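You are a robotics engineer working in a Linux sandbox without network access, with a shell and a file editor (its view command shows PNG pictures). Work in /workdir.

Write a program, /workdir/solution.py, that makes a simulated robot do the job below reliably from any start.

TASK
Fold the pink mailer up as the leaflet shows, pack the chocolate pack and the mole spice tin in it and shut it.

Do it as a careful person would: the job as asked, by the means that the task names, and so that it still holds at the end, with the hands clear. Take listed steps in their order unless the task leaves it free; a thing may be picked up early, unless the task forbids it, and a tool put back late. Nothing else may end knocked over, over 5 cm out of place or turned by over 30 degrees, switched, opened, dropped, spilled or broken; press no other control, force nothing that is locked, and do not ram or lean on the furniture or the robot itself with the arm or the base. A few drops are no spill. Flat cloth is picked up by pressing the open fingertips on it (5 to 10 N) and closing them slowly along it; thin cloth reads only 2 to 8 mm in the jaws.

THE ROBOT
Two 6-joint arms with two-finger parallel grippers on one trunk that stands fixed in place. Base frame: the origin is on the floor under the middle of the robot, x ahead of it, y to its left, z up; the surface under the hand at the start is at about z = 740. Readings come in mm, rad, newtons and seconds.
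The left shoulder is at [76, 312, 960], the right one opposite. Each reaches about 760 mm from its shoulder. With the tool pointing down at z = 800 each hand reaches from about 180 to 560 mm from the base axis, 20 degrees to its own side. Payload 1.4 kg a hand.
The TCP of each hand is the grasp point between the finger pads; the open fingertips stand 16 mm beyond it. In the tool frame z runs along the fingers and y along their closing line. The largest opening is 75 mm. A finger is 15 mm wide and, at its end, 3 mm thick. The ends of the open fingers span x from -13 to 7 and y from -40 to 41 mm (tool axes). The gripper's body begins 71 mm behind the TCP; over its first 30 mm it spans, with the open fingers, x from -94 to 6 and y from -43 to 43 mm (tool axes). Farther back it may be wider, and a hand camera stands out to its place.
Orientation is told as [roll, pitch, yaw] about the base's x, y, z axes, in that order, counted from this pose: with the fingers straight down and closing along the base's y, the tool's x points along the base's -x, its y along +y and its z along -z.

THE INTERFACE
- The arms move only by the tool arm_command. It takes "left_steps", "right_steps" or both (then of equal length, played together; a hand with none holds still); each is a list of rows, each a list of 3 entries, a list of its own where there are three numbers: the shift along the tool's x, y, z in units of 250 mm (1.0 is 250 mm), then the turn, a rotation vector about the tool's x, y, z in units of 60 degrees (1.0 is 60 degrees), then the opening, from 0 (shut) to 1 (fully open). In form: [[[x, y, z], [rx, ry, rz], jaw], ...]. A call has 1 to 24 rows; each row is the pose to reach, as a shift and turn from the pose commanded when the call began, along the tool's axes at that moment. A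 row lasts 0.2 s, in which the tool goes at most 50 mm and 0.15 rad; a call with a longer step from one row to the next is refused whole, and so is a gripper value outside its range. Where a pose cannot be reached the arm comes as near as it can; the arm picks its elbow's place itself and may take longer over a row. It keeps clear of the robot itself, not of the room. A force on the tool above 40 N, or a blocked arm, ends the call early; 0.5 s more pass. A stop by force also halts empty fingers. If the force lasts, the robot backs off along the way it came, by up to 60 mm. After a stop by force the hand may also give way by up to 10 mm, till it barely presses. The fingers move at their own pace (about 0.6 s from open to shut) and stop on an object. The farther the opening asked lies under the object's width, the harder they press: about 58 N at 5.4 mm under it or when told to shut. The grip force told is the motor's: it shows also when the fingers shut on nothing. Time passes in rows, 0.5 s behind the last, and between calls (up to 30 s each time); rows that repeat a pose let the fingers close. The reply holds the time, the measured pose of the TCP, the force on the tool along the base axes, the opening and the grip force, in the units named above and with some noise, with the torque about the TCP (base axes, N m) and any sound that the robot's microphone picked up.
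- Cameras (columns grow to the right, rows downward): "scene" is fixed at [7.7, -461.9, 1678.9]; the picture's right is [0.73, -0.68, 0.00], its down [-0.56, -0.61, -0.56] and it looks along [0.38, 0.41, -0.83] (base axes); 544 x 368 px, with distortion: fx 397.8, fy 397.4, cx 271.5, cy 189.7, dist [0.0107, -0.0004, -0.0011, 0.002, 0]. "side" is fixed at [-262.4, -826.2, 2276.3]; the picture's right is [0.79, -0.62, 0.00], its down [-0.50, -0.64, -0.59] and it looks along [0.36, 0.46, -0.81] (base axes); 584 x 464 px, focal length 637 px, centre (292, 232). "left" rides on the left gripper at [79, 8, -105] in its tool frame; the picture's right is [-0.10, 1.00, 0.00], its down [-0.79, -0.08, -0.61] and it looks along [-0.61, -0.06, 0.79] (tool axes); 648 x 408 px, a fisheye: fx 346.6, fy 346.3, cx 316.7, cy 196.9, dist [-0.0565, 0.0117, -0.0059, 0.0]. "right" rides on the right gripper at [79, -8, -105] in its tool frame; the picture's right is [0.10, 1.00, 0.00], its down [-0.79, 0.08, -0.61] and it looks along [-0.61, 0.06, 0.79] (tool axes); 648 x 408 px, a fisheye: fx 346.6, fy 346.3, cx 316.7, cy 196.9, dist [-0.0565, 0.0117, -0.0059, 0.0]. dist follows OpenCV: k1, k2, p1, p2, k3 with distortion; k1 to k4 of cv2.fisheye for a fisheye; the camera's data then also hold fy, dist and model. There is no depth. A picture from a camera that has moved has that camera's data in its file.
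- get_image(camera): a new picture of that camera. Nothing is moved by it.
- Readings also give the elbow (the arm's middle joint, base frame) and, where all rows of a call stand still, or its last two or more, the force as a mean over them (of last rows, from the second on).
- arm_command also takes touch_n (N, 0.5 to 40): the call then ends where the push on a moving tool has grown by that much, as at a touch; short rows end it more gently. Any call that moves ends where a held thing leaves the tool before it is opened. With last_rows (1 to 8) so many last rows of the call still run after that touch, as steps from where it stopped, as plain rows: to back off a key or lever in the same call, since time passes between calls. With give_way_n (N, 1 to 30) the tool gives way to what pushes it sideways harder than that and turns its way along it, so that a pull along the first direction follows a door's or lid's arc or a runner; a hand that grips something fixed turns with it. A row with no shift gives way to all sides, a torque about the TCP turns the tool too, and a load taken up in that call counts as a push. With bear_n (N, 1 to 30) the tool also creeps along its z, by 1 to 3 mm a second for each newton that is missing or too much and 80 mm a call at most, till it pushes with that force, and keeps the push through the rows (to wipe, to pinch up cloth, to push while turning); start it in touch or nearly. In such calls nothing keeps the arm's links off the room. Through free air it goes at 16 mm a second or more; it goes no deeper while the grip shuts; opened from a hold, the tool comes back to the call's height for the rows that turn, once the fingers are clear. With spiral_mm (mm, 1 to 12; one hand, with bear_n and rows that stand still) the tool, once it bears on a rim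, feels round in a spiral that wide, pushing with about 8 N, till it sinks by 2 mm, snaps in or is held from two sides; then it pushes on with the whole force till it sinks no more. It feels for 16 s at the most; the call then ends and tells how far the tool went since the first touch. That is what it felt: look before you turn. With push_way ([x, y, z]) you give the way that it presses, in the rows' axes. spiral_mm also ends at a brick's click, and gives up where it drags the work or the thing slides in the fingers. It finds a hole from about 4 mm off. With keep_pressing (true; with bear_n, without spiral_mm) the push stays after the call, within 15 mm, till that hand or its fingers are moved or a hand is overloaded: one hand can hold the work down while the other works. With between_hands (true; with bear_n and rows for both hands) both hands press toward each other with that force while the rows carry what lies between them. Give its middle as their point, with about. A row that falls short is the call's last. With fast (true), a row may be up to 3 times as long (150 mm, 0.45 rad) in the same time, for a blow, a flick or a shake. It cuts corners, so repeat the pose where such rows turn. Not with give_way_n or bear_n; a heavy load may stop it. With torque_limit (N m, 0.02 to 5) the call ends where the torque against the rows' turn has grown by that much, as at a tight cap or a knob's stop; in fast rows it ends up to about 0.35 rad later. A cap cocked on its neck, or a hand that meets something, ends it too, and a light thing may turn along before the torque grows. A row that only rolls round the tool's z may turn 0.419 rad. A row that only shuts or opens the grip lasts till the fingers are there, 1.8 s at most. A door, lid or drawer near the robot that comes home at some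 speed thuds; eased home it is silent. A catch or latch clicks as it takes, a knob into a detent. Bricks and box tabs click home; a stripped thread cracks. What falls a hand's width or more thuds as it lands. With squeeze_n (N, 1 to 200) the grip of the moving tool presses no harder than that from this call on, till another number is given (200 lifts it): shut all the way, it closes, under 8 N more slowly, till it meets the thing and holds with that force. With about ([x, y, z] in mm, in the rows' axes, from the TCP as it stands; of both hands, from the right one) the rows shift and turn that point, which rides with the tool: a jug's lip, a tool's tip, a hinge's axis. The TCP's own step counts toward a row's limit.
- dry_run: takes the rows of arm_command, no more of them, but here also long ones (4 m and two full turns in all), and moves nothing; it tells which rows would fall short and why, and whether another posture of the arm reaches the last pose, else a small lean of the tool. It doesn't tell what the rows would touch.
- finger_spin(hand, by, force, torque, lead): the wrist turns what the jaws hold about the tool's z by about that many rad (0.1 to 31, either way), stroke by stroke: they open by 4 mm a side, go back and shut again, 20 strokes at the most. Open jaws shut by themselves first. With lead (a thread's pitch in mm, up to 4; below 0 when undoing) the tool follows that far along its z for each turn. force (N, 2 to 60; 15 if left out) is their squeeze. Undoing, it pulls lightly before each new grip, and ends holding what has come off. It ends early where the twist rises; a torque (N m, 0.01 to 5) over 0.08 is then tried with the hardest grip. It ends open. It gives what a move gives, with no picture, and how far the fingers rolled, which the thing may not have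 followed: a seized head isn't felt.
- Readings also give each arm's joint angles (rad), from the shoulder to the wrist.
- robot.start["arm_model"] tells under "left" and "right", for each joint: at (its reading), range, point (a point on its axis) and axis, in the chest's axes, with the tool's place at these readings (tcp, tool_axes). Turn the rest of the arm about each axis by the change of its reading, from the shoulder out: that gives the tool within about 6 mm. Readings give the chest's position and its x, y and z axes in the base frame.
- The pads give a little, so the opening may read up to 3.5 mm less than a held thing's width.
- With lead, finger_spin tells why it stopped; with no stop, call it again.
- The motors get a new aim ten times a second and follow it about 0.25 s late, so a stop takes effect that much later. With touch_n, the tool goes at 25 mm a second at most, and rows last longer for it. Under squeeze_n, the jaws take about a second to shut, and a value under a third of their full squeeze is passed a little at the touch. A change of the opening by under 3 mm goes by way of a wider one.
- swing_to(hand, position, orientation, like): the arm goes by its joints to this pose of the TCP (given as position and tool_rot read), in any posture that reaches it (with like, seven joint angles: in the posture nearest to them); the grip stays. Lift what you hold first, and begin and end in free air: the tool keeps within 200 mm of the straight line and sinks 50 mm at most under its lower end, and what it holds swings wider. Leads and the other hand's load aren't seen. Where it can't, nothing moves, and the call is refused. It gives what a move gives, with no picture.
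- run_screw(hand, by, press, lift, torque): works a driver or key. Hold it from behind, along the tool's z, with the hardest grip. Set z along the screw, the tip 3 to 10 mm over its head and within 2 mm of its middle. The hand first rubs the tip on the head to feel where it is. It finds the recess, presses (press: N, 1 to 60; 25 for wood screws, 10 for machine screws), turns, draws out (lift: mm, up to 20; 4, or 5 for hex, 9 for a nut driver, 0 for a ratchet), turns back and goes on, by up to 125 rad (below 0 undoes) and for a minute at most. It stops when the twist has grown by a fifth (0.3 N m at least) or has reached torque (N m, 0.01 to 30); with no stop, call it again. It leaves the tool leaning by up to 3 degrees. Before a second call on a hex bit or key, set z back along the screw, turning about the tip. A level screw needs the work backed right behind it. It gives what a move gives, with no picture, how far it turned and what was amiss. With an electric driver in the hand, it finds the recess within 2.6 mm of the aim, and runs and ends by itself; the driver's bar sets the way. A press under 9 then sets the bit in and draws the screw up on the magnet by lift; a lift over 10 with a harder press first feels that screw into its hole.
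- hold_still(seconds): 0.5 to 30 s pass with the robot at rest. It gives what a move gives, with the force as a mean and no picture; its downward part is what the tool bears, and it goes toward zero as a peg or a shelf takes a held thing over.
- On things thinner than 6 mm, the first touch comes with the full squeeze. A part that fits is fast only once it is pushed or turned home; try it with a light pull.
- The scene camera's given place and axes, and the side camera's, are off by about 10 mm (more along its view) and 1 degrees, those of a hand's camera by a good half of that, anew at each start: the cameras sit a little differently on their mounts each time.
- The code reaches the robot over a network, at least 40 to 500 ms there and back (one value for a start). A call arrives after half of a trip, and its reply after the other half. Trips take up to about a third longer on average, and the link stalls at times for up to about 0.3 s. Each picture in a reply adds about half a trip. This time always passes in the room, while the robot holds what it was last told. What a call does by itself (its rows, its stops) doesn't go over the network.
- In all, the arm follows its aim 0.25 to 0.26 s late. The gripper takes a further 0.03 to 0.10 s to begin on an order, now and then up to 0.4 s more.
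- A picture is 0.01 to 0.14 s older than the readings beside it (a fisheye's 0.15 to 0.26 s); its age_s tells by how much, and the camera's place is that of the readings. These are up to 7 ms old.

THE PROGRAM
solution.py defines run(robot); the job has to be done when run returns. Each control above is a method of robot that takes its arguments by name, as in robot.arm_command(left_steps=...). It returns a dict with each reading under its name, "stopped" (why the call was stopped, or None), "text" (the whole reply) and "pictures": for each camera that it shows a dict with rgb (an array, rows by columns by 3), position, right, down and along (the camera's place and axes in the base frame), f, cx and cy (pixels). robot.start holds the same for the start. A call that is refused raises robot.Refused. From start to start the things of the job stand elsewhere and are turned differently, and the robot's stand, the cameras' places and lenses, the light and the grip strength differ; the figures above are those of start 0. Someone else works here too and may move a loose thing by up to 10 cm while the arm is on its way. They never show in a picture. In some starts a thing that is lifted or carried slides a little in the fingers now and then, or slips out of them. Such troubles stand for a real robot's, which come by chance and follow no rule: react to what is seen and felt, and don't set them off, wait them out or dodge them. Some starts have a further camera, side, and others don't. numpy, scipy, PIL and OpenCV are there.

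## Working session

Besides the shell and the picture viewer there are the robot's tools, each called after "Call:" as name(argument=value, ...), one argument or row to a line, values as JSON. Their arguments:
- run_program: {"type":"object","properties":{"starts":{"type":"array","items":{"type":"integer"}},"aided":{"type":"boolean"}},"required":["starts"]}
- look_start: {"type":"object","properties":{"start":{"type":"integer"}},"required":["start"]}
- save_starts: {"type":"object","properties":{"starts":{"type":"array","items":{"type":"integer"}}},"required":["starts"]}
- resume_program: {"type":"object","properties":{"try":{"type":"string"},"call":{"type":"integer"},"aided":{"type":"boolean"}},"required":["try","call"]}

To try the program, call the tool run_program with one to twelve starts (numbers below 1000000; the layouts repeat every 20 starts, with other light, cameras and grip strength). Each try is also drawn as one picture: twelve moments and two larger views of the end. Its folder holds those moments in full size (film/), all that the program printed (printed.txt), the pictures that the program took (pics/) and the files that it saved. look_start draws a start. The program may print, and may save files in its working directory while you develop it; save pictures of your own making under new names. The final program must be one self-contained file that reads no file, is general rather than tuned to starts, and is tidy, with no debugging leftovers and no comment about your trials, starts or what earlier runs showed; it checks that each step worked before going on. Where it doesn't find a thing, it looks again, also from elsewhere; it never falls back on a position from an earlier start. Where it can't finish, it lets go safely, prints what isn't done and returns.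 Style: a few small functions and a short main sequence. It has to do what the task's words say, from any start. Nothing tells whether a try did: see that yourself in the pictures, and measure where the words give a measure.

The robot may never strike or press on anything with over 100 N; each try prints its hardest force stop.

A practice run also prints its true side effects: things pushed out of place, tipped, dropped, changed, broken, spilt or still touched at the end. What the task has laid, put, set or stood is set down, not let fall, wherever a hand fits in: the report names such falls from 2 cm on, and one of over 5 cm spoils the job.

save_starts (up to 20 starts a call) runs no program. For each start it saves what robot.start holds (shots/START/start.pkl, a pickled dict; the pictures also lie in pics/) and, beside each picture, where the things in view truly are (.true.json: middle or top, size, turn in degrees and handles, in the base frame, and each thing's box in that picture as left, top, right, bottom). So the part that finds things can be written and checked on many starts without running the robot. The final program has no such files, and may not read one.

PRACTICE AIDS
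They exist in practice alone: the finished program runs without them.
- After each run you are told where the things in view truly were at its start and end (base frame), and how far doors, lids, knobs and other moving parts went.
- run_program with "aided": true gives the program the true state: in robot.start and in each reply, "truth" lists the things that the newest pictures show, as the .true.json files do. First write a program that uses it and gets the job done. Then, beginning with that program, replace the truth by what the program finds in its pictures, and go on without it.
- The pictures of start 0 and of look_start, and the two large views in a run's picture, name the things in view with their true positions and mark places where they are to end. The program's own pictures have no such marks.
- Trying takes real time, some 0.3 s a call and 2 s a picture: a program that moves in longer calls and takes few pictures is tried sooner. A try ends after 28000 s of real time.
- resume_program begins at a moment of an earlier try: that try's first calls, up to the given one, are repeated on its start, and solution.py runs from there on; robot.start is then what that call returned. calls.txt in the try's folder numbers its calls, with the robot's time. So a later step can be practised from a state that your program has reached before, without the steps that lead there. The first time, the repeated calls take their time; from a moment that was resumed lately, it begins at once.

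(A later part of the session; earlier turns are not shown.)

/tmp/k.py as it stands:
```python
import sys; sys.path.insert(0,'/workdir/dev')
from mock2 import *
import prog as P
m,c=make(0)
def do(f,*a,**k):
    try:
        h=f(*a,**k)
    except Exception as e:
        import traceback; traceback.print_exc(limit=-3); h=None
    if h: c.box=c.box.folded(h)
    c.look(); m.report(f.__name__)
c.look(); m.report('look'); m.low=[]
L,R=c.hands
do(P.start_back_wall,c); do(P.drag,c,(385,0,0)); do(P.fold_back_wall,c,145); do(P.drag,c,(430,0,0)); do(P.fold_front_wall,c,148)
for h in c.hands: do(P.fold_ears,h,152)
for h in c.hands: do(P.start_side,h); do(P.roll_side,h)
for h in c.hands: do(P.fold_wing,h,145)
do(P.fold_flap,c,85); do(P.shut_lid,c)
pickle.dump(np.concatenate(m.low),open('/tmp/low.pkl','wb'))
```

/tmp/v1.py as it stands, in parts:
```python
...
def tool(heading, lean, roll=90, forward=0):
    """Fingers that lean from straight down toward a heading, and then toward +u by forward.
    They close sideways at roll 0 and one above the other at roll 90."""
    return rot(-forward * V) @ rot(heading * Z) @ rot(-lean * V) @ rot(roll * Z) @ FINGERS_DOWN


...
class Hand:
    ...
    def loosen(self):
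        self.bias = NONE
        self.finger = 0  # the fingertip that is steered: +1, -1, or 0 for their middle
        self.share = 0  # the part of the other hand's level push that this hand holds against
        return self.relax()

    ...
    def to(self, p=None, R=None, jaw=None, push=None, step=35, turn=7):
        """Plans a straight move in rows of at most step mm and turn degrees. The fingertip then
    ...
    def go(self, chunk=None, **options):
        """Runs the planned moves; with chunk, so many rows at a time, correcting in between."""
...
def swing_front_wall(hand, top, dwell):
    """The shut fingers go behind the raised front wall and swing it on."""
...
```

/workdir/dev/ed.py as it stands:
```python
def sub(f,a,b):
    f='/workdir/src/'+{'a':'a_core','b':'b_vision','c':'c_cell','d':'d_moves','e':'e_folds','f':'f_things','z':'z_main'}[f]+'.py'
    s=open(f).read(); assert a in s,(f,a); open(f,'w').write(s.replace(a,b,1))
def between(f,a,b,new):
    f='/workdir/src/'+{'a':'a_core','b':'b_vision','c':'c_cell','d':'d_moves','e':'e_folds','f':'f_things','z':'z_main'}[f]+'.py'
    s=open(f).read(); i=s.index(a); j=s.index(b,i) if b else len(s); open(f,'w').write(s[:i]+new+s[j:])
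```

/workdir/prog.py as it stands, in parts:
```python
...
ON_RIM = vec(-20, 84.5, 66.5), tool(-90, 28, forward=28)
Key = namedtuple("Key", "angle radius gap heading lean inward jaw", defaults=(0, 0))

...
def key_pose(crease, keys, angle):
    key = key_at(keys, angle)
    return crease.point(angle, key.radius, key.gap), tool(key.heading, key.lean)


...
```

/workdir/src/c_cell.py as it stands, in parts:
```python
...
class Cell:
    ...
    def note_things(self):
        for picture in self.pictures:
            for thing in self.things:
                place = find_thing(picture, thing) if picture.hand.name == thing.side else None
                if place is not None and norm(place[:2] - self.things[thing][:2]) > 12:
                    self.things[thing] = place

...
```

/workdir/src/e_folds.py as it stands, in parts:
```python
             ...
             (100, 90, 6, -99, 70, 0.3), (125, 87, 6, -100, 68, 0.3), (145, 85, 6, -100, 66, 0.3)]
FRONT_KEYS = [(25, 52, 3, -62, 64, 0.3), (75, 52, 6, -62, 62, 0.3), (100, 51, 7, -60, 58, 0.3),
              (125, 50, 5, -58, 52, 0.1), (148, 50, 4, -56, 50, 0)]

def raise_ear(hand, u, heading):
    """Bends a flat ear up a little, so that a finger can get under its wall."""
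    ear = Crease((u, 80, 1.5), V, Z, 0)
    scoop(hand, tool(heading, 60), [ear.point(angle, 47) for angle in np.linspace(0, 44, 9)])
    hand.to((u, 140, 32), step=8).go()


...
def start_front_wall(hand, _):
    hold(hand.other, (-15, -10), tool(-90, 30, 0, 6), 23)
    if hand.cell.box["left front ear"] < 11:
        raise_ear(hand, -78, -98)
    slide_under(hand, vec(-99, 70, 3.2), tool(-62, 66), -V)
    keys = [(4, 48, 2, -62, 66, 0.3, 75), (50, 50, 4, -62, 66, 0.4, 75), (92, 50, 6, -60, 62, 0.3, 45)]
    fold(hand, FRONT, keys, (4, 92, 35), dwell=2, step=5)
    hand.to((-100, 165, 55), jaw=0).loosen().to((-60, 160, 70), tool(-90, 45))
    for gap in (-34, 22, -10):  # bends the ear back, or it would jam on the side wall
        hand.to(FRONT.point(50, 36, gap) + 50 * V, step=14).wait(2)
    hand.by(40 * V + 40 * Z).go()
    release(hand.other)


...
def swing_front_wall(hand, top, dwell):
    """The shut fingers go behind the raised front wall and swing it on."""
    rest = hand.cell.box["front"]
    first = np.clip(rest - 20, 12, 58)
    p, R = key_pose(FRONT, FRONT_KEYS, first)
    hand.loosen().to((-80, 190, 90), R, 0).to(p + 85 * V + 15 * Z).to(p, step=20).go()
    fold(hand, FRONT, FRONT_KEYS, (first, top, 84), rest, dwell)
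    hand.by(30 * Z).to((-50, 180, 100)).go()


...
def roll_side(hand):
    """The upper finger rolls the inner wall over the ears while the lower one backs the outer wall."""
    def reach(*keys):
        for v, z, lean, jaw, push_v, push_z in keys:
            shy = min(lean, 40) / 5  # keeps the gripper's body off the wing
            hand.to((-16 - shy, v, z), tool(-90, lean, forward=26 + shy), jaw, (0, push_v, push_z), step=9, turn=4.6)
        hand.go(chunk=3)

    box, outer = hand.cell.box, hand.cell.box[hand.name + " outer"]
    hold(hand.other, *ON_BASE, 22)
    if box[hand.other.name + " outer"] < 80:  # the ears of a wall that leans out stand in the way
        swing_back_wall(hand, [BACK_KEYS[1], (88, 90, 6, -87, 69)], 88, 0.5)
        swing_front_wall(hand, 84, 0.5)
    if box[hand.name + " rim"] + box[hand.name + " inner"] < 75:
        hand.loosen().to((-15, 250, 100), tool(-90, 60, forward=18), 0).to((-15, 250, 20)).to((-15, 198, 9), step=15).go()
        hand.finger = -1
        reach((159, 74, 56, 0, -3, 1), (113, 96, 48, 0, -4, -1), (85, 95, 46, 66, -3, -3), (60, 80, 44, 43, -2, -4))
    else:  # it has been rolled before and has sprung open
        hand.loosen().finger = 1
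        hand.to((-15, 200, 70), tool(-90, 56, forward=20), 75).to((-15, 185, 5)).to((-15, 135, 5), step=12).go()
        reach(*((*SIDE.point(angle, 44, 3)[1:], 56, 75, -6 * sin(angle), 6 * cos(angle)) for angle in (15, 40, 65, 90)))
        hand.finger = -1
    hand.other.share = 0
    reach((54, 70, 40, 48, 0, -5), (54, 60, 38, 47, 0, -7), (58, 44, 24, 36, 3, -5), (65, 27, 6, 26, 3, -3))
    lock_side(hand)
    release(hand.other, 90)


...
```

```bash
cd /workdir && cat src/b_vision.py && cat src/z_main.py
```

```text
# ---------------------------------------------------------------- the mailer

class Panel:
    """A panel of the flat blank. Its corners run anticlockwise; its first side is its crease."""

    def __init__(self, parent, corners):
        self.parent, self.corners = parent, np.array(corners, float)
        ends = np.c_[self.corners, np.full(len(corners), CARD / 2)]
        self.pivot, self.axis = ends[0], unit(ends[1] - ends[0])
        points, ways = [], []
        for a, b in zip(ends, np.roll(ends, -1, 0)):
            count = int(norm(b - a) / 7) + 2
            points += list(np.linspace(a, b, count))
            ways += [unit(b - a)] * count
        self.points, self.ways = np.array(points), np.array(ways)

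    def mirrored(self, parent, signs):
        return Panel(parent, np.roll(self.corners[::-1], 2, 0) * signs)

    def holds(self, point):
        return cv2.pointPolygonTest(self.corners.astype(np.float32), tuple(point[:2]), False) >= 0


def blank():
    ear = Panel("back", [(54.5, 85), (112, 85), (110, 108), (96, 132), (56, 132)])
    panels = {
        "base": Panel(None, [(-51.5, -88.2), (51.5, -88.2), (51.5, 88.2), (-51.5, 88.2)]),
        "front": Panel("base", [(-51.5, -85), (-51.5, 85), (-113.8, 85), (-113.8, -85)]),
        "back": Panel("base", [(51.5, 85), (51.5, -85), (114.7, -85), (114.7, 85)]),
        "lid": Panel("back", [(114.7, 76.7), (114.7, -76.7), (214.3, -76.7), (214.3, 76.7)]),
        "flap": Panel("lid", [(214.3, 72.4), (214.3, -72.4), (252, -72.4), (265, -66), (271.2, -53),
                              (271.2, 53), (265, 66), (252, 72.4)]),
    }
    left = {
        "front ear": ear.mirrored("front", (-1, 1)),
        "back ear": ear,
        "wing": Panel("lid", [(117, 76.7), (208, 76.7), (188.6, 131), (159, 131), (141, 118), (129, 107), (120, 92)]),
        "outer": Panel("base", [(-52.8, 88.2), (52.8, 88.2), (52.8, 151.3), (-52.8, 151.3)]),
        "rim": Panel("left outer", [(-52.8, 151.3), (52.8, 151.3), (52.8, 158.1), (-52.8, 158.1)]),
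        "inner": Panel("left rim", [(-48.6, 158.1), (48.6, 158.1), (45.6, 218.5), (-45.6, 218.5)]),
    }
    for name, panel in left.items():
        panels["left " + name] = panel
        panels["right " + name] = panel.mirrored(panel.parent.replace("left", "right"), (1, -1))
    for panel in panels.values():
        beyond = panel.points + 0.8 * np.cross(panel.ways, Z)
        panel.cut = np.array([not any(p.holds(point) for p in panels.values()) for point in beyond])
    return panels


PANELS = blank()
INDEX = {name: 3 + i for i, name in enumerate(PANELS)}
OWNER = np.concatenate([[i] * len(panel.points) for i, panel in enumerate(PANELS.values())])
POINTS, WAYS, CUT = (np.concatenate([getattr(p, key) for p in PANELS.values()]) for key in ("points", "ways", "cut"))


class Box:
    """The mailer's place on the table (x, y, yaw) and the angle of every crease."""

    def __init__(self, state):
        self.state = np.array(state, float)
        self.place = self.state[:3]

    def __getitem__(self, name):
        return self.state[INDEX[name]]

    def folded(self, angles):
        box = Box(self.state)
        box.state[[INDEX[name] for name in angles]] = list(angles.values())
        return box

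    def moved(self, place):
        return Box(np.r_[place, self.state[3:]])

    def frames(self):
        """Where each panel has gone from the flat blank, in the box's frame."""
        poses = {"base": np.eye(4)}
        for name, panel in list(PANELS.items())[1:]:
            poses[name] = poses[panel.parent] @ hinged(panel.pivot, panel.axis, self[name])
        return poses

    def seen_from(self, camera):
        """The outlines' points, their directions and half the card's thickness, in a camera's frame."""
        poses = (inv(camera) @ on_table(self.place) @ np.array(list(self.frames().values())))[OWNER]
        R = poses[:, :3, :3]
        points = np.einsum("nij,nj->ni", R, POINTS) + poses[:, :3, 3]
        return points, np.einsum("nij,nj->ni", R, WAYS), R[:, :, 2] * CARD / 2


def flat_box(place):
    return Box(np.r_[place, np.zeros(len(PANELS))])


# ---------------------------------------------------------------- pictures

def sample(image, pixels, outside=0.0):
    return map_coordinates(image, [pixels[..., 1], pixels[..., 0]], order=1, cval=outside)


def disc(size):
    return cv2.getStructuringElement(cv2.MORPH_ELLIPSE, (size, size))


class Picture:
    """A picture from a hand's fisheye camera, split into pink card, cut edges and the rest."""

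    def __init__(self, hand, data):
        self.hand, self.jaw = hand, hand.opening()
        self.q = hand.joints(told_camera(data) @ inv(hand.arm.told_mount))
        self.focus, self.centre, self.dist = vec(data["f"], data["fy"]), vec(data["cx"], data["cy"]), data["dist"]
        self.rgb = cv2.GaussianBlur(data["rgb"].astype(np.float32), (0, 0), 0.7)
        self.locate()
        self.table = self.table_colour()
        tint = self.table / self.table.mean()
        self.colour = self.rgb / tint
        g = self.colour[..., 1]
        r, b = (np.where(self.rgb[..., i] > 250, np.maximum(self.colour[..., i], g), self.colour[..., i]) for i in (0, 2))
        total = r + g + b + 30
        room = np.clip(255 / tint[0] - g, 0, None) + np.clip(255 / tint[2] - g, 0, 0.035 * g)
        self.magenta = (r - 2 * g + b) * np.clip(0.13 * total / (room + 0.5), 1, 12)  # over-exposed card is paler
        self.pink = np.clip(self.magenta / (0.11 * total), 0, 1)
        dark = total < (0.2 + 0.35 * self.own_gripper()) * self.table.sum() + 30
        white = (room < 3) | (self.rgb[..., 1] > 245)
        hidden = (dark | white | (r - 2 * g + b > 0.3 * total)).astype(np.uint8)
        self.clear = 1.0 - cv2.dilate(cv2.morphologyEx(hidden, cv2.MORPH_OPEN, disc(9)), disc(5)).astype(np.float32)
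        filled = cv2.morphologyEx(self.pink, cv2.MORPH_CLOSE, disc(11))
        self.face_gain = (filled - 0.5) * self.clear
        self.cut_gain = (0.2 * filled + 2 * (filled - self.pink)) * self.clear

    def locate(self):
        self.pose = self.hand.arm.true_pose(self.q) @ self.hand.arm.mount

    def own_gripper(self):
        """Marks where the camera may see its own gripper."""
        mask, y = np.zeros(self.rgb.shape[:2], np.uint8), self.jaw / 2
        half = np.array([(7, y + 3, 17), (7, y + 8, -13), (7, y + 25, -53), (7, 65, -55), (7, 65, -105)])
        corners = carried(inv(self.hand.arm.mount), np.r_[half, half[::-1] * (1, -1, 1)])
        cv2.fillPoly(mask, [np.int32(self.project(corners))], 1)
        return cv2.dilate(mask, np.ones((31, 31)))

    def table_colour(self):
        """The grey table as this camera shows it, from the least pink of the bright pixels that look at it."""
        pixels = np.mgrid[4:self.rgb.shape[1]:8, 4:self.rgb.shape[0]:8].reshape(2, -1).T
        x, y = self.on_plane(pixels, TABLE).T
        colours = self.rgb[pixels[:, 1], pixels[:, 0]]
        colours = colours[(np.abs(x - 440) < 190) & (np.abs(y - 35) < 290) & (colours.min(1) > 85) & (colours.max(1) < 245)]
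        if len(colours) < 60:
            return np.full(3, 150, np.float32)
        magenta = colours @ vec(1, -2, 1) / colours.mean(1)
        return np.median(colours[np.abs(magenta - np.quantile(magenta, 0.12, method="nearest")) < 0.05], 0)

    def stretch(self, angle):
        return 1 + np.polyval([*self.dist[::-1], 0], np.minimum(angle, 1.2) ** 2)

    def project(self, points):
        side = np.hypot(points[..., 0], points[..., 1]) + 1e-9
        angle = np.arctan2(side, points[..., 2])
        return points[..., :2] * (angle * self.stretch(angle) / side)[..., None] * self.focus + self.centre

    def on_plane(self, pixels, z):
        """Where pixels look at a level plane."""
        flat = (pixels - self.centre) / self.focus
        angle = radius = norm(flat, axis=1)
        for _ in range(6):
            angle = radius / self.stretch(angle)
        rays = np.c_[unit(flat) * np.sin(angle)[:, None], np.cos(angle)] @ self.pose[:3, :3].T
        return self.pose[:2, 3] + rays[:, :2] * (z - self.pose[2, 3]) / np.minimum(rays[:, 2:], -1e-3)

    def render(self, points, half):
        """Paints the panels from far to near: their number on their faces, 255 on their cut edges."""
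        toward = -np.sign((points * half).sum(1))[:, None] * half
        near, far = (np.int32(self.project(p) * 4) for p in (points + toward, points - toward * CUT[:, None]))
        depth = norm(points, axis=1)
        parts = [np.flatnonzero(OWNER == i) for i in range(len(PANELS))]
        labels = np.zeros(self.pink.shape, np.uint8)
        for part in sorted(parts, key=lambda part: -depth[part].max()):
            cv2.fillPoly(labels, [far[part]], 255, shift=2)
            cv2.fillPoly(labels, [near[part]], int(OWNER[part[0]]) + 1, shift=2)
        return labels, toward

    def agreement(self, box):
        """How well a box explains the picture, and the most that it could."""
        points, _, half = box.seen_from(self.pose)
        labels = self.render(points, half)[0]
        faces, cuts = cv2.inRange(labels, 1, 254), cv2.inRange(labels, 255, 255)
        return sum(cv2.mean(gain, mask)[0] * cv2.countNonZero(mask)
                   for gain, mask in ((self.face_gain, faces), (self.cut_gain, cuts)))

    def edges(self, image, pixels, normals, reach):
        """Looks along the normals for the nearest strong fall in an image: its place and its height."""
        steps = np.arange(-reach - 1.5, reach + 1.6, 0.5)
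        line = sample(image, pixels[:, None] + normals[:, None] * steps[:, None], np.nan)
        fall, steps = np.nan_to_num(line[:, :-4] - line[:, 4:]), steps[2:-2]
        rows = np.arange(len(fall))
        best = (fall * np.exp(-0.5 * (steps / reach) ** 2))[:, 1:-1].argmax(1) + 1
        before, peak, after = (fall[rows, best + k] for k in (-1, 0, 1))
        along = steps[best] + np.clip(0.25 * (before - after) / np.minimum(before - 2 * peak + after, -1e-6), -0.5, 0.5)
        return pixels + normals * along[:, None], peak

    def normals(self, points, ways):
        pixels = self.project(points)
        return pixels, unit(self.project(points + ways) - pixels)[:, ::-1] * vec(1, -1)

    def match(self, box, camera, reach):
        """Pairs the outline points where pink should end with where it does end."""
        points, ways, half = box.seen_from(camera)
        labels, toward = self.render(points, half)
        pixels, normals = self.normals(points + toward, ways)
        sides = [map_coordinates(labels, (pixels + k * normals).T[::-1], order=0) for k in (-1.5, 1.5)]
        own, bare = [side == OWNER + 1 for side in sides], [side % 255 == 0 for side in sides]
        outward = 1.0 * (own[0] & bare[1]) - (own[1] & bare[0])
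        used = np.flatnonzero(outward * (sample(self.clear, pixels) > 0.99))
        normals = normals[used] * outward[used, None]
        found, height = self.edges(self.magenta, pixels[used], normals, reach)
        beyond = np.minimum(*(sample(self.pink, found + k * normals) for k in (1.5, 3)))
        good = (height > 8) & (beyond < 0.7) & (sample(self.clear, found) > 0.99)
        face = np.sign((toward * half).sum(1))[used, None]
        return used[good], face[good], found[good], normals[good], len(used)


def robust(errors, scale):
    return np.sign(errors) * scale * np.sqrt(np.log1p((errors / scale) ** 2))


def search(pictures, box, names, widest=32, finest=2):
    """Shifts the box and swings the named creases, in ever finer steps, to explain the pictures best."""
    def score(state):
        if np.abs(state[3:] - 60).max() > 95:
            return -np.inf
        return sum(picture.agreement(Box(state)) for picture in pictures) - np.abs(state - box.state)[3:].sum()

    state, best = box.state, score(box.state)
    moves = np.eye(len(state))[[0, 1, 2] + [INDEX[name] for name in names]]
    moves[2] /= 2
    for size in widest / 2.0 ** np.arange(np.log2(widest / finest) + 1):
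        for _ in range(5):
            before = best
            for move in moves:
                for trial in (state + size * move, state - size * move):
                    value = score(trial)
                    if value > best + 2:
                        state, best = trial, value
                        break
            if best == before:
                break
    return best, Box(state)


def refine(pictures, box, spread, camera_spread, reaches=(8, 4, 3)):
    """Fits the box and the cameras' poses to the edges, as far as the spreads let them move.
    Also gives the share of the expected edges that were found where they belong."""
    spreads = np.r_[spread, np.tile(np.repeat(camera_spread, 3), len(pictures))]
    free = np.flatnonzero(spreads)

    def unpack(x):
        change = np.zeros(len(spreads))
        change[free] = x * spreads[free]
        shifts = change[len(spread):].reshape(-1, 6)
        return Box(box.state + change[:len(spread)]), [p.pose @ shifted(s) for p, s in zip(pictures, shifts)]

    def misses(x):
        trial, cameras = unpack(x)
        for picture, camera, (used, face, found, normals, _) in zip(pictures, cameras, matches):
            points, _, half = trial.seen_from(camera)
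            yield ((picture.project(points[used] + face * half[used]) - found) * normals).sum(1)

    x = np.zeros(len(free))
    for reach in reaches:
        trial, cameras = unpack(x)
        matches = [picture.match(trial, camera, reach) for picture, camera in zip(pictures, cameras)]
        x = least_squares(lambda x: np.r_[robust(np.concatenate(list(misses(x))), reach / 4), x], x, max_nfev=5).x
    hits = sum((np.abs(miss) < 1.5).sum() for miss in misses(x))
    return *unpack(x), hits / max(40, sum(match[-1] for match in matches))


def finger_outline(jaw):
    """Points on the edges of the fingers' flat faces, and the way out from them, in the tool's frame."""
    z = np.r_[np.arange(12, -11, -2.0), np.arange(-18, -49, -3.0)]
    slope = np.where(z > -13, 0.166, 0.404)
    y = jaw / 2 + np.where(z > -13, 2.27 + (12 - z) * slope, 8.68 - (18 + z) * slope)
    points = np.r_[np.c_[np.full(len(z), 7), y, z], [(7, jaw / 2 + 0.8, 15)] * 4]
    out = np.r_[unit(V + np.outer(slope, Z)), [Z] * 4]
    return np.r_[points, points * (1, -1, 1)], np.r_[out, out * (1, -1, 1)]


def fit_mount(pictures, told):
    """Where the camera sits on the gripper, from where it sees the fingers."""
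    def misses(x):
        view = inv(told @ shifted(x))
        return np.concatenate([((picture.project(carried(view, points)) - found) * normals).sum(1)
                               for picture, points, found, normals in matches])

    x, spread = np.zeros(6), vec(20, 20, 20, 1, 0.4, 1)
    for reach in (22, 12, 5, 4):
        view, matches = inv(told @ shifted(x)), []
        for picture in pictures:
            points, out = finger_outline(picture.jaw)
            seen, out = carried(view, points), out @ view[:3, :3].T
            pixels, normals = picture.normals(seen, np.cross(out, view[:3, 0]))
            normals *= np.sign(((picture.project(seen + out) - pixels) * normals).sum(1))[:, None]
            found, height = picture.edges(-picture.rgb[..., 0], pixels, normals, reach)
            matches.append((picture, points[height > 20], found[height > 20], normals[height > 20]))
        x = least_squares(lambda x: np.r_[robust(misses(x), max(0.5, reach / 8)), x / spread], x).x
    return told @ shifted(x)


Thing = namedtuple("Thing", "name side length width hues spot")
HEIGHT = 20
CHOCOLATE = Thing("chocolate pack", "left", 85, 48, (0.45, 0.9), (555, 312))
TIN = Thing("spice tin", "right", 55, 55, (-0.2, 0.3), (545, -255))


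def colours_of(picture, thing):
    """The pixels that have a thing's own colour, and those that may belong to it."""
    r, g, b = cv2.split(picture.colour)
    warmth, hue = (r - b) / (r + g + b + 30), (g - b) / np.maximum(r - b, 1)
    own = (warmth > 0.24) & (hue > thing.hues[0]) & (hue < thing.hues[1])
    return np.float32(own), cv2.morphologyEx(np.uint8((warmth > 0.16) & (hue < thing.hues[1])), cv2.MORPH_CLOSE, disc(3))


def find_thing(picture, thing):
    """Where a thing lies on the table: its middle and the heading of its length, or None."""
    own, mask = colours_of(picture, thing)
    best, place = 22, None
    for contour in cv2.findContours(mask, cv2.RETR_EXTERNAL, cv2.CHAIN_APPROX_NONE)[0]:
        pixels = contour[:, 0]
        if len(pixels) < 30 or own[cv2.fillPoly(0 * mask, [pixels], 1) > 0].mean() < 0.1:
            continue
        low, high = (cv2.convexHull(np.float32(picture.on_plane(pixels, TABLE + z))) for z in (0, HEIGHT))
        area, footprint = cv2.intersectConvexConvex(low, high)  # what the outline covers both at its foot and its top
        if area > 0.55 * thing.length * thing.width:
            (x, y), sides, heading = cv2.minAreaRect(footprint)
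            miss = abs(max(sides) - thing.length) + abs(min(sides) - thing.width)
            if miss < best and 150 < x < 780 and abs(y) < 600:
                best, place = miss, vec(x, y, heading + 90 * (sides[1] > sides[0]))
    return place


# ---------------------------------------------------------------- the job

def attempt(cell, action, *hopes):
    """Runs an action, backs off if it goes wrong, and looks at what has come of it."""
    outcome = None
    try:
        outcome = action()
    except Setback:
        cell.back_off()
    cell.look(*hopes)
    return outcome


def make_room(cell, x, exactly=False):
    """Clears the things out of the way and brings the mailer to where the hands can work on it."""
    for _ in range(10):
        blocking = [thing for thing, place in cell.things.items() if in_the_way(thing, place)]
        if blocking:
            hand = getattr(cell, blocking[0].side)
            attempt(cell, lambda: park(hand, blocking[0]))
        elif (np.abs(cell.box.place - (x, 0, 0)) > ((4, 8, 2.5) if exactly else (10, 15, 4.5))).any():
            attempt(cell, lambda: drag(cell, vec(x, 0, 0)))
            exactly = False
        else:
            return
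    raise Unfinished("the mailer could not be brought into place")


def ensure(hand, step, what, x, goals, tries=5):
    """Repeats a step, ever more firmly, till it is seen to have worked. The goals give, for each
    crease that it moves, the least angle that will do and the angle to expect."""
    cell = hand.cell
    for count in range(tries + 1):
        if all(cell.box[name] >= least for name, (least, _) in goals.items()):
            return
        if count < tries:
            make_room(cell, x, exactly=count > 0)
            attempt(cell, lambda: step(hand, 3 * count), {name: hope for name, (_, hope) in goals.items()})
    raise Unfinished(f"could not {what}")


def prepare(cell):
    find_blank(cell)
    calibrate(cell, HIGH_VIEWS)
    for thing in THINGS:
        seek(getattr(cell, thing.side), thing)
    make_room(cell, 340)
    calibrate(cell, LOW_VIEWS)
    cell.look()


def fold_walls(cell):
    def ears(end):
        return {f"{side} {end} ear": (-90, -12) for side in ("left", "right")}

    ensure(cell.left, start_back_wall, "lift the back wall", 342, {"back": (21, 28), "left back ear": (-90, 14)})
    ensure(cell.left, fold_back_wall, "fold the back wall up", 409, {"back": (78, 87), **ears("back")})
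    ensure(cell.left, start_front_wall, "lift the front wall", 434, {"front": (25, 48), "left front ear": (-90, 0)})
    ensure(cell.left, fold_front_wall, "fold the front wall up", 434, {"front": (80, 88), **ears("front")})


def fold_all_ears(cell):
    for hand in cell.hands:
        ears = {f"{hand.name} {end} ear": (80, 90) for end in ("front", "back")}
        ensure(hand, fold_ears, f"fold the {hand.name} ears in", 412, ears)


def fold_side(hand):
    """Lifts a side, rolls it over and presses it home. Till its tab is heard to click, it is locked anew."""
    cell, clicks, presses = hand.cell, hand.cell.clicks, 0
    names = [f"{hand.name} {panel}" for panel in ("outer", "rim", "inner")]
    lifted, sprung, rolled = (dict(zip(names, angles)) for angles in ((10, 21, 2), (50, 52, 64), (90, 90, 90)))
    for _ in range(12):
        closed = cell.box[names[0]] > 76
        if closed and presses > 2 * (cell.clicks == clicks):
            locked = names + [f"{hand.name} {end} ear" for end in ("front", "back")]
            cell.box = cell.box.folded(dict.fromkeys(locked, 90))
            cell.locked.update(locked)
            return
        make_room(cell, 412)
        presses = presses + 1 if closed else 0
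        if closed:
            attempt(cell, lambda: seat_side(hand, cell.clicks == clicks), rolled, sprung)
        elif sum(cell.box[name] for name in names) < 20:
            attempt(cell, lambda: start_side(hand), lifted)
        else:
            attempt(cell, lambda: roll_side(hand), rolled, sprung)
    raise Unfinished(f"could not roll the {hand.name} side over")


def fold_sides(cell):
    for hand in cell.hands:
        fold_side(hand)


def pack_things(cell):
    for thing in THINGS:
        for _ in range(5):
            make_room(cell, 400)
            attempt(cell, lambda: pack(getattr(cell, thing.side), thing))
            if lies_in_tray(cell, thing):
                del cell.things[thing]
                break
        else:
            raise Unfinished(f"could not pack the {thing.name}")


def close_lid(cell):
    for hand in cell.hands:
        ensure(hand, fold_wing, f"fold the {hand.name} wing", 400, {hand.name + " wing": (86, 93)})
    ensure(cell.left, fold_flap, "fold the flap", 400, {"flap": (25, 40)})
    ensure(cell.left, shut_lid, "shut the lid", 400, {"lid": (84, 90), "flap": (60, 88), "back": (0, 90)})


def run(robot):
    cell = Cell(robot)
    to_do = [prepare, fold_walls, fold_all_ears, fold_sides, pack_things, close_lid]
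    try:
        while to_do:
            to_do[0](cell)
            to_do.pop(0)
    except (Unfinished, Setback) as why:
        cell.back_off()
        print(f"Stopped: {why}. Not done:", ", ".join(step.__name__.replace("_", " ") for step in to_do))
```

```bash
cd /workdir && cat dev/k.py; echo ------; cat /tmp/t3.py; echo -----; cat dev/ed.py; echo ----
```

```text
import sys; sys.path.insert(0,'/workdir/dev')
from mock2 import *
import prog as P
Hand.level=property(lambda s:0.,lambda s,v:None); Hand.bear=lambda s:s.wait(1)
m,c=make(0); only=sys.argv[1:]
def do(name,f,after):
    if not only or name.split()[0] in only:
        c.rest()
        try: f()
        except Exception as e: traceback.print_exc(limit=-3)
    c.box=c.box.folded(after)
    if not only or name.split()[0] in only: c.look(); m.report(name)
def ensure(hand,step,what,x,goals):
    c.box=Box(np.r_[x,0,0,c.box.state[3:]]); do(step.__name__+' '+hand.name[0],lambda:step(hand,0),{n:h for n,(_,h) in goals.items()})
P.ensure=ensure; P.attempt=lambda c,a,*h:None
def dr():
    do('drag',lambda:drag(c,c.box.place+(10,0,0)),{}); c.box=Box(np.r_[408,0,0,c.box.state[3:]])
P.fold_walls(c); P.fold_all_ears(c); c.box=c.box.folded({'back':86,'front':88,'left wing':12})
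for h in c.hands:
    A=lambda *a:dict(zip([h.name+' '+n for n in('outer','rim','inner')],a))
    do('start_side',lambda:start_side(h),A(10,21,2)); do('roll_side',lambda:roll_side(h),A(50,52,64)); dr(); do('roll_again',lambda:roll_side(h),A(90,88,92)); do('seat_side',lambda:seat_side(h,True),{}); dr()
c.box=c.box.folded({'left wing':0}); P.close_lid(c)
------
import sys; sys.path.insert(0,'/workdir/dev'); sys.path.insert(0,'/tmp')
from t2 import *
from multiprocessing import Pool
HO={}
def full(a,r,head,lean,roll,v,x=428,ears_in=False):
    box=flat_box((x,0,0)).folded({'front':a,'back':82,'left wing':10,**({f'{s} {e} ear':90 for s in('left','right') for e in('front','back')} if ears_in else {})}); c.box=box
    if (x,ears_in) not in HO: HO[x,ears_in]=cloud(bodies(o,o.joints_for(*(ON_BASE if ears_in else (vec(19,-10,3.5),tool(-90,38,0,6))),0,o.arm.home),0))
    R=tool(head,lean,roll); T=on_table(box.place); fr=box.frames()
    V_=np.r_[parts(0)['tip+'][2],parts(0)['tip-'][2],parts(0)['fing+'][2],parts(0)['fing-'][2]]; off=(V_-TIP)@R.T
    rad=r+off@FRONT.way(a); ah=off@FRONT.way(a+90); vv=v+off[:,1]
    gap=1.5+ah[(rad<62.3)&(vv<85)].max()
    p=FRONT.point(a,r,gap); p[1]=v
    E=(vv>86)&(vv<133)&(rad<np.interp(vv,[85,108,132],[60.5,58.5,44.5]))
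    ear=np.degrees(np.arctan2(ah[E]-gap+1.5,vv[E]-85)).max() if E.any() else -90
    try: q=h.joints_for(p,R,0,h.arm.home)
    except Setback: return None
    B=bodies(h,q,0); W=cloud(B); Wn=np.concatenate([carried(b[0],b[3]) for k,b in B.items() if k[:3]!='tip'])
    D=lambda n:min(dist(b,carried(T@fr[n],FILL[n]))-1.5 for k,b in B.items())
    mg=np.minimum(q-h.arm.limits[0],h.arm.limits[1]-q)
    return dict(gap=gap,ear=ear,rest=min(D(n) for n in('left outer','left wing','lid','back','left back ear')),table=Wn[:,2].min()-TABLE,body=np.maximum(W[:,0]-170,W[:,2]-845).min(),other=min(dist(b,HO[x,ears_in]) for b in B.values()),J=mg.min(),j=mg.argmin()+1)
def line(k):
    r,head,lean,roll,v=k; D=[full(a,r,head,lean,roll,v) for a in (28,45,75,105,125,149)]
    if any(d is None for d in D): return None
    return k,[round(d['gap']) for d in D],[round(d['ear']) for d in D],{n:round(min(d[n] for d in D)) for n in('rest','table','body','other','J')}
if __name__=='__main__':
    print(line((52,-62,64,90,70)))
    K=list(itertools.product((52,),(-35,-45,-55,-62),(48,54,60),(0,30,60,90),(40,55,70)))
    for r in Pool(2).map(line,K):
        if r and max(r[2])<0 and r[3]['table']>=4 and r[3]['body']>=5 and r[3]['J']>=8 and r[3]['other']>=10: print(*r)
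-----
def sub(f,a,b):
    f='/workdir/src/'+{'a':'a_core','b':'b_vision','c':'c_cell','d':'d_moves','e':'e_folds','f':'f_things','z':'z_main'}[f]+'.py'
    s=open(f).read(); assert a in s,(f,a); open(f,'w').write(s.replace(a,b,1))
def between(f,a,b,new):
    f='/workdir/src/'+{'a':'a_core','b':'b_vision','c':'c_cell','d':'d_moves','e':'e_folds','f':'f_things','z':'z_main'}[f]+'.py'
    s=open(f).read(); i=s.index(a); j=s.index(b,i) if b else len(s); open(f,'w').write(s[:i]+new+s[j:])
----
```

```bash
cd /workdir && cp -r src /tmp/src_v1 && cat > /tmp/e1.py <<'EOF'
import sys; sys.path.insert(0,'/workdir/dev')
from ed import *
sub('d','Key = namedtuple("Key", "angle radius gap heading lean inward jaw", defaults=(0, 0))','Key = namedtuple("Key", "angle radius gap heading lean inward jaw roll", defaults=(0, 0, 90))')
sub('d','tool(key.heading, key.lean)','tool(key.heading, key.lean, key.roll)')
between('e','FRONT_KEYS = [','\n\n\ndef raise_ear','''FRONT_KEYS = [(20, 58, 16, -58, 46, 0.3, 0, 0), (45, 51, 15, -58, 48, 0.3, 0, 0), (75, 51, 9, -58, 52, 0.3, 0, 0),
              (100, 51, 6, -56, 52, 0.3, 0, 15), (125, 50, 4, -54, 52, 0.1, 0, 40), (148, 50, 2, -52, 52, 0, 0, 45)]''')
sub('e','(-34, 22, -10)','(-34, 18, -10)')
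sub('e','first = np.clip(rest - 20, 12, 58)','first = np.clip(rest - 20, 20, 58)')
sub('e','hand.loosen().to((-80, 190, 90), R, 0).to(p + 85 * V + 15 * Z).to(p, step=20).go()','hand.loosen().to((-80, 190, 90), R, 0).to(p - 70 * R[:, 2] - 8 * U).to(p, step=20).go()')
sub('e','swing_front_wall(hand, 84, 0.5)','swing_front_wall(hand, 91, 0.5)')
sub('b','(0.45, 0.9)','(0.45, 1.3)')
sub('c','self.things[thing][:2]) > 12','self.things[thing][:2]) > 25')
EOF
python3 /tmp/e1.py && ./build.sh && python3 dev/k.py 2>&1 | tail -40; cat /tmp/t2.py | head -30; cat dev/sm.py
```

```text
== roll_again t=467 calls=228
   roll_side>swing_back_wall>fold lfing-/left wing:-1 lfing+/left wing:-0
   roll_side>swing_front_wall lcam/body:-0
   roll_side>reach lfing+/left inner:-6 lfing-/left inner:-5 lfing+/left rim:-5 lfing+/left outer:1
   roll_side>lock_side>settle lfing-/left inner:-12 lfing-/front:-10 lfing+/left inner:-10 lfing-/left front ear:-8 lfing+/left outer:-1 lj5/other:11
   roll_side>lock_side lfing-/left inner:-12 lfing-/front:-10 lfing+/left inner:-10 lfing-/left front ear:-8 lfing+/left outer:-3 lfing+/left rim:-1 lfing+/left front ear:1 lj5/other:12
   roll_side>release rj5/other:13
== seat_side t=504 calls=246
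   seat_side>lock_side>settle lfing-/left rim:-12 lfing-/left inner:-11 lfing-/front:-10 lfing-/left front ear:-8 lfing-/left outer:-5 lfing+/left rim:-0 lfing+/left outer:-0
   seat_side>lock_side lfing-/left rim:-12 lfing-/left inner:-11 lfing-/front:-10 lfing-/left front ear:-8 lfing-/left outer:-5 lfing+/left rim:-2 lfing+/left outer:-2 lfing+/left front ear:1
== drag t=518 calls=252
== start_side t=545 calls=263
   start_side>hold lrail/left inner:2 lrail/left rim:2
   start_side>release lrail/left inner:2 lrail/left rim:2
== roll_side t=598 calls=292
   roll_side>hold lrail/left inner:2 lrail/left rim:2
   roll_side>reach rfing+/right inner:-1 rfing-/right inner:-1
   roll_side>lock_side>settle rfing+/front:-11 rfing+/right front ear:-8 rj5/other:11
   roll_side>lock_side rfing+/front:-10 rfing+/right front ear:-8 rfing-/right front ear:1 rj5/other:12
   roll_side>release lrail/left inner:2 lrail/left rim:2 lj5/other:13
== drag t=608 calls=298
   drag rrail/right inner:-10 rrack/right inner:-4 rrail/right wing:-2 rrail/lid:-2
== roll_again t=658 calls=325
   roll_side>hold lrail/left inner:2 lrail/left rim:2
   roll_side>reach rfing-/right inner:-6 rfing+/right inner:-6 rfing-/right rim:-5 rfing-/right outer:0
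   roll_side>lock_side>settle rfing+/right inner:-12 rfing+/front:-11 rfing-/right inner:-10 rfing+/right front ear:-8 rfing-/right outer:-1 rj5/other:11
   roll_side>lock_side rfing+/right inner:-12 rfing+/front:-10 rfing-/right inner:-10 rfing+/right front ear:-8 rfing-/right outer:-3 rfing-/right rim:-1 rfing-/right front ear:1 rj5/other:12
   roll_side>release lrail/left inner:2 lrail/left rim:2 lj5/other:13
== seat_side t=695 calls=343
   seat_side>lock_side>settle rfing+/right rim:-12 rfing+/front:-11 rfing+/right inner:-11 rfing+/right front ear:-8 rfing+/right outer:-5 rfing-/right outer:-0 rfing-/right rim:-0
   seat_side>lock_side rfing+/right rim:-12 rfing+/right inner:-11 rfing+/front:-10 rfing+/right front ear:-8 rfing+/right outer:-5 rfing-/right outer:-2 rfing-/right rim:-2 rfing-/right front ear:1
== drag t=705 calls=349
== fold_wing l t=741 calls=366
   close_lid>fold_wing rfing-/flap:-10
== fold_wing r t=777 calls=383
   close_lid>fold_wing lfing+/flap:-10
== fold_flap l t=810 calls=396
   close_lid>fold_flap lfing+/flap:-1
== shut_lid l t=848 calls=412
   close_lid>shut_lid lfing+/flap:-13 lfing+/lid:-7 lrack/flap:-4 lfing+/left wing:1 lfing-/flap:2
import sys; sys.path.insert(0,'/workdir/dev')
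from mock2 import *
import itertools
m,c=make(0); h=c.left; o=c.right
def holder(box):
    c.box=box; q=o.joints_for(vec(19,-10,3.5),tool(-90,38,0,6),0,o.arm.home); return cloud(bodies(o,q,0))
def ev(a,r,gap,head,lean,roll,v,x=430,ear=3):
    box=flat_box((x,0,0)).folded({'front':a,'back':80,'left front ear':ear,'left wing':10}); other=holder(box)
    p=FRONT.point(a,r,gap); p[1]=v; R=tool(head,lean,roll)
    try: q=h.joints_for(p,R,0,h.arm.home)
    except Setback: return None
    B=bodies(h,q,0); fr=box.frames(); T=on_table(box.place)
    D=lambda n,skip=():min(dist(b,carried(T@fr[n],FILL[n]))-1.5 for k,b in B.items() if k[:3] not in skip)
    W=cloud(B); Wn=np.concatenate([carried(b[0],b[3]) for k,b in B.items() if k[:3]!='tip'])
    mg=np.minimum(q-h.arm.limits[0],h.arm.limits[1]-q)
    return dict(ear=D('left front ear'),wall=D('front',('tip',)),tipwall=D('front'),rest=min(D(n) for n in('left outer','left inner','left wing','lid','back','left back ear')),table=Wn[:,2].min()-TABLE,body=np.maximum(W[:,0]-170,W[:,2]-845).min(),other=min(dist(b,other) for b in B.values()),J=mg.min()+.0,j=mg.argmin()+1)
def show(tag,d): print(tag,None if d is None else ' '.join(f'{k}={v:.0f}' for k,v in d.items()))
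if __name__=='__main__':
    for a in (35,50,75,100,115,135,148):
        k=key_at(FRONT_KEYS,a); show(f'now a={a}',ev(a,k.radius,k.gap,k.heading,k.lean,90,70))
    for a in (35,60,90,115):
      for head,lean,roll in ((-45,64,90),(-30,62,90),(-62,64,45),(-50,60,60),(-62,70,90),(-62,55,90),(-50,55,0),(-62,64,135),(-40,55,45)):
        show(f'a={a} {head,lean,roll}',ev(a,52,5,head,lean,roll,70))
import re,glob,sys
for f in sorted(glob.glob(f'/workdir/runs/{sys.argv[1]}*/out.txt')):
    o=[]; L=open(f).read().split('\n')
    for l in L:
        if l.startswith('MARK'):
            m=re.match(r'MARK (.*) call=(\d+)',l); n=m[1].replace('fold the ','').replace(' wall','').replace('_side','').replace(' the','').replace(' ','_'); o.append('d' if n=='drag' else f'{n}:{m[2]}')
        elif l.startswith('SETBACK'): o.append('<<'+re.sub(r'\(the read.*one|stopped in row \d+|the force on the tool passed its limit at|[\'\[\]]|<lambda>,|, go|, play','',l[8:])[:110]+'>>')
        elif 'EXTRA' in l and 'passed its limit' not in l: o.append('('+l[10:-2].replace('heard: ','').replace('; the commanded pose is now the measured one','')[:70]+')')
        elif 'NOTSEEN' in l: o.append('NOTSEEN')
        elif 'INTRAY' in l and 'False' in l: o.append('NOTIN')
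        elif l.startswith(('END','FIN t')): o.append(l[:150].split(' real')[0])
    see=[l for l in L if 'SEE q' in l]
    print('#',f.split('/')[-2],' '.join(o))
```

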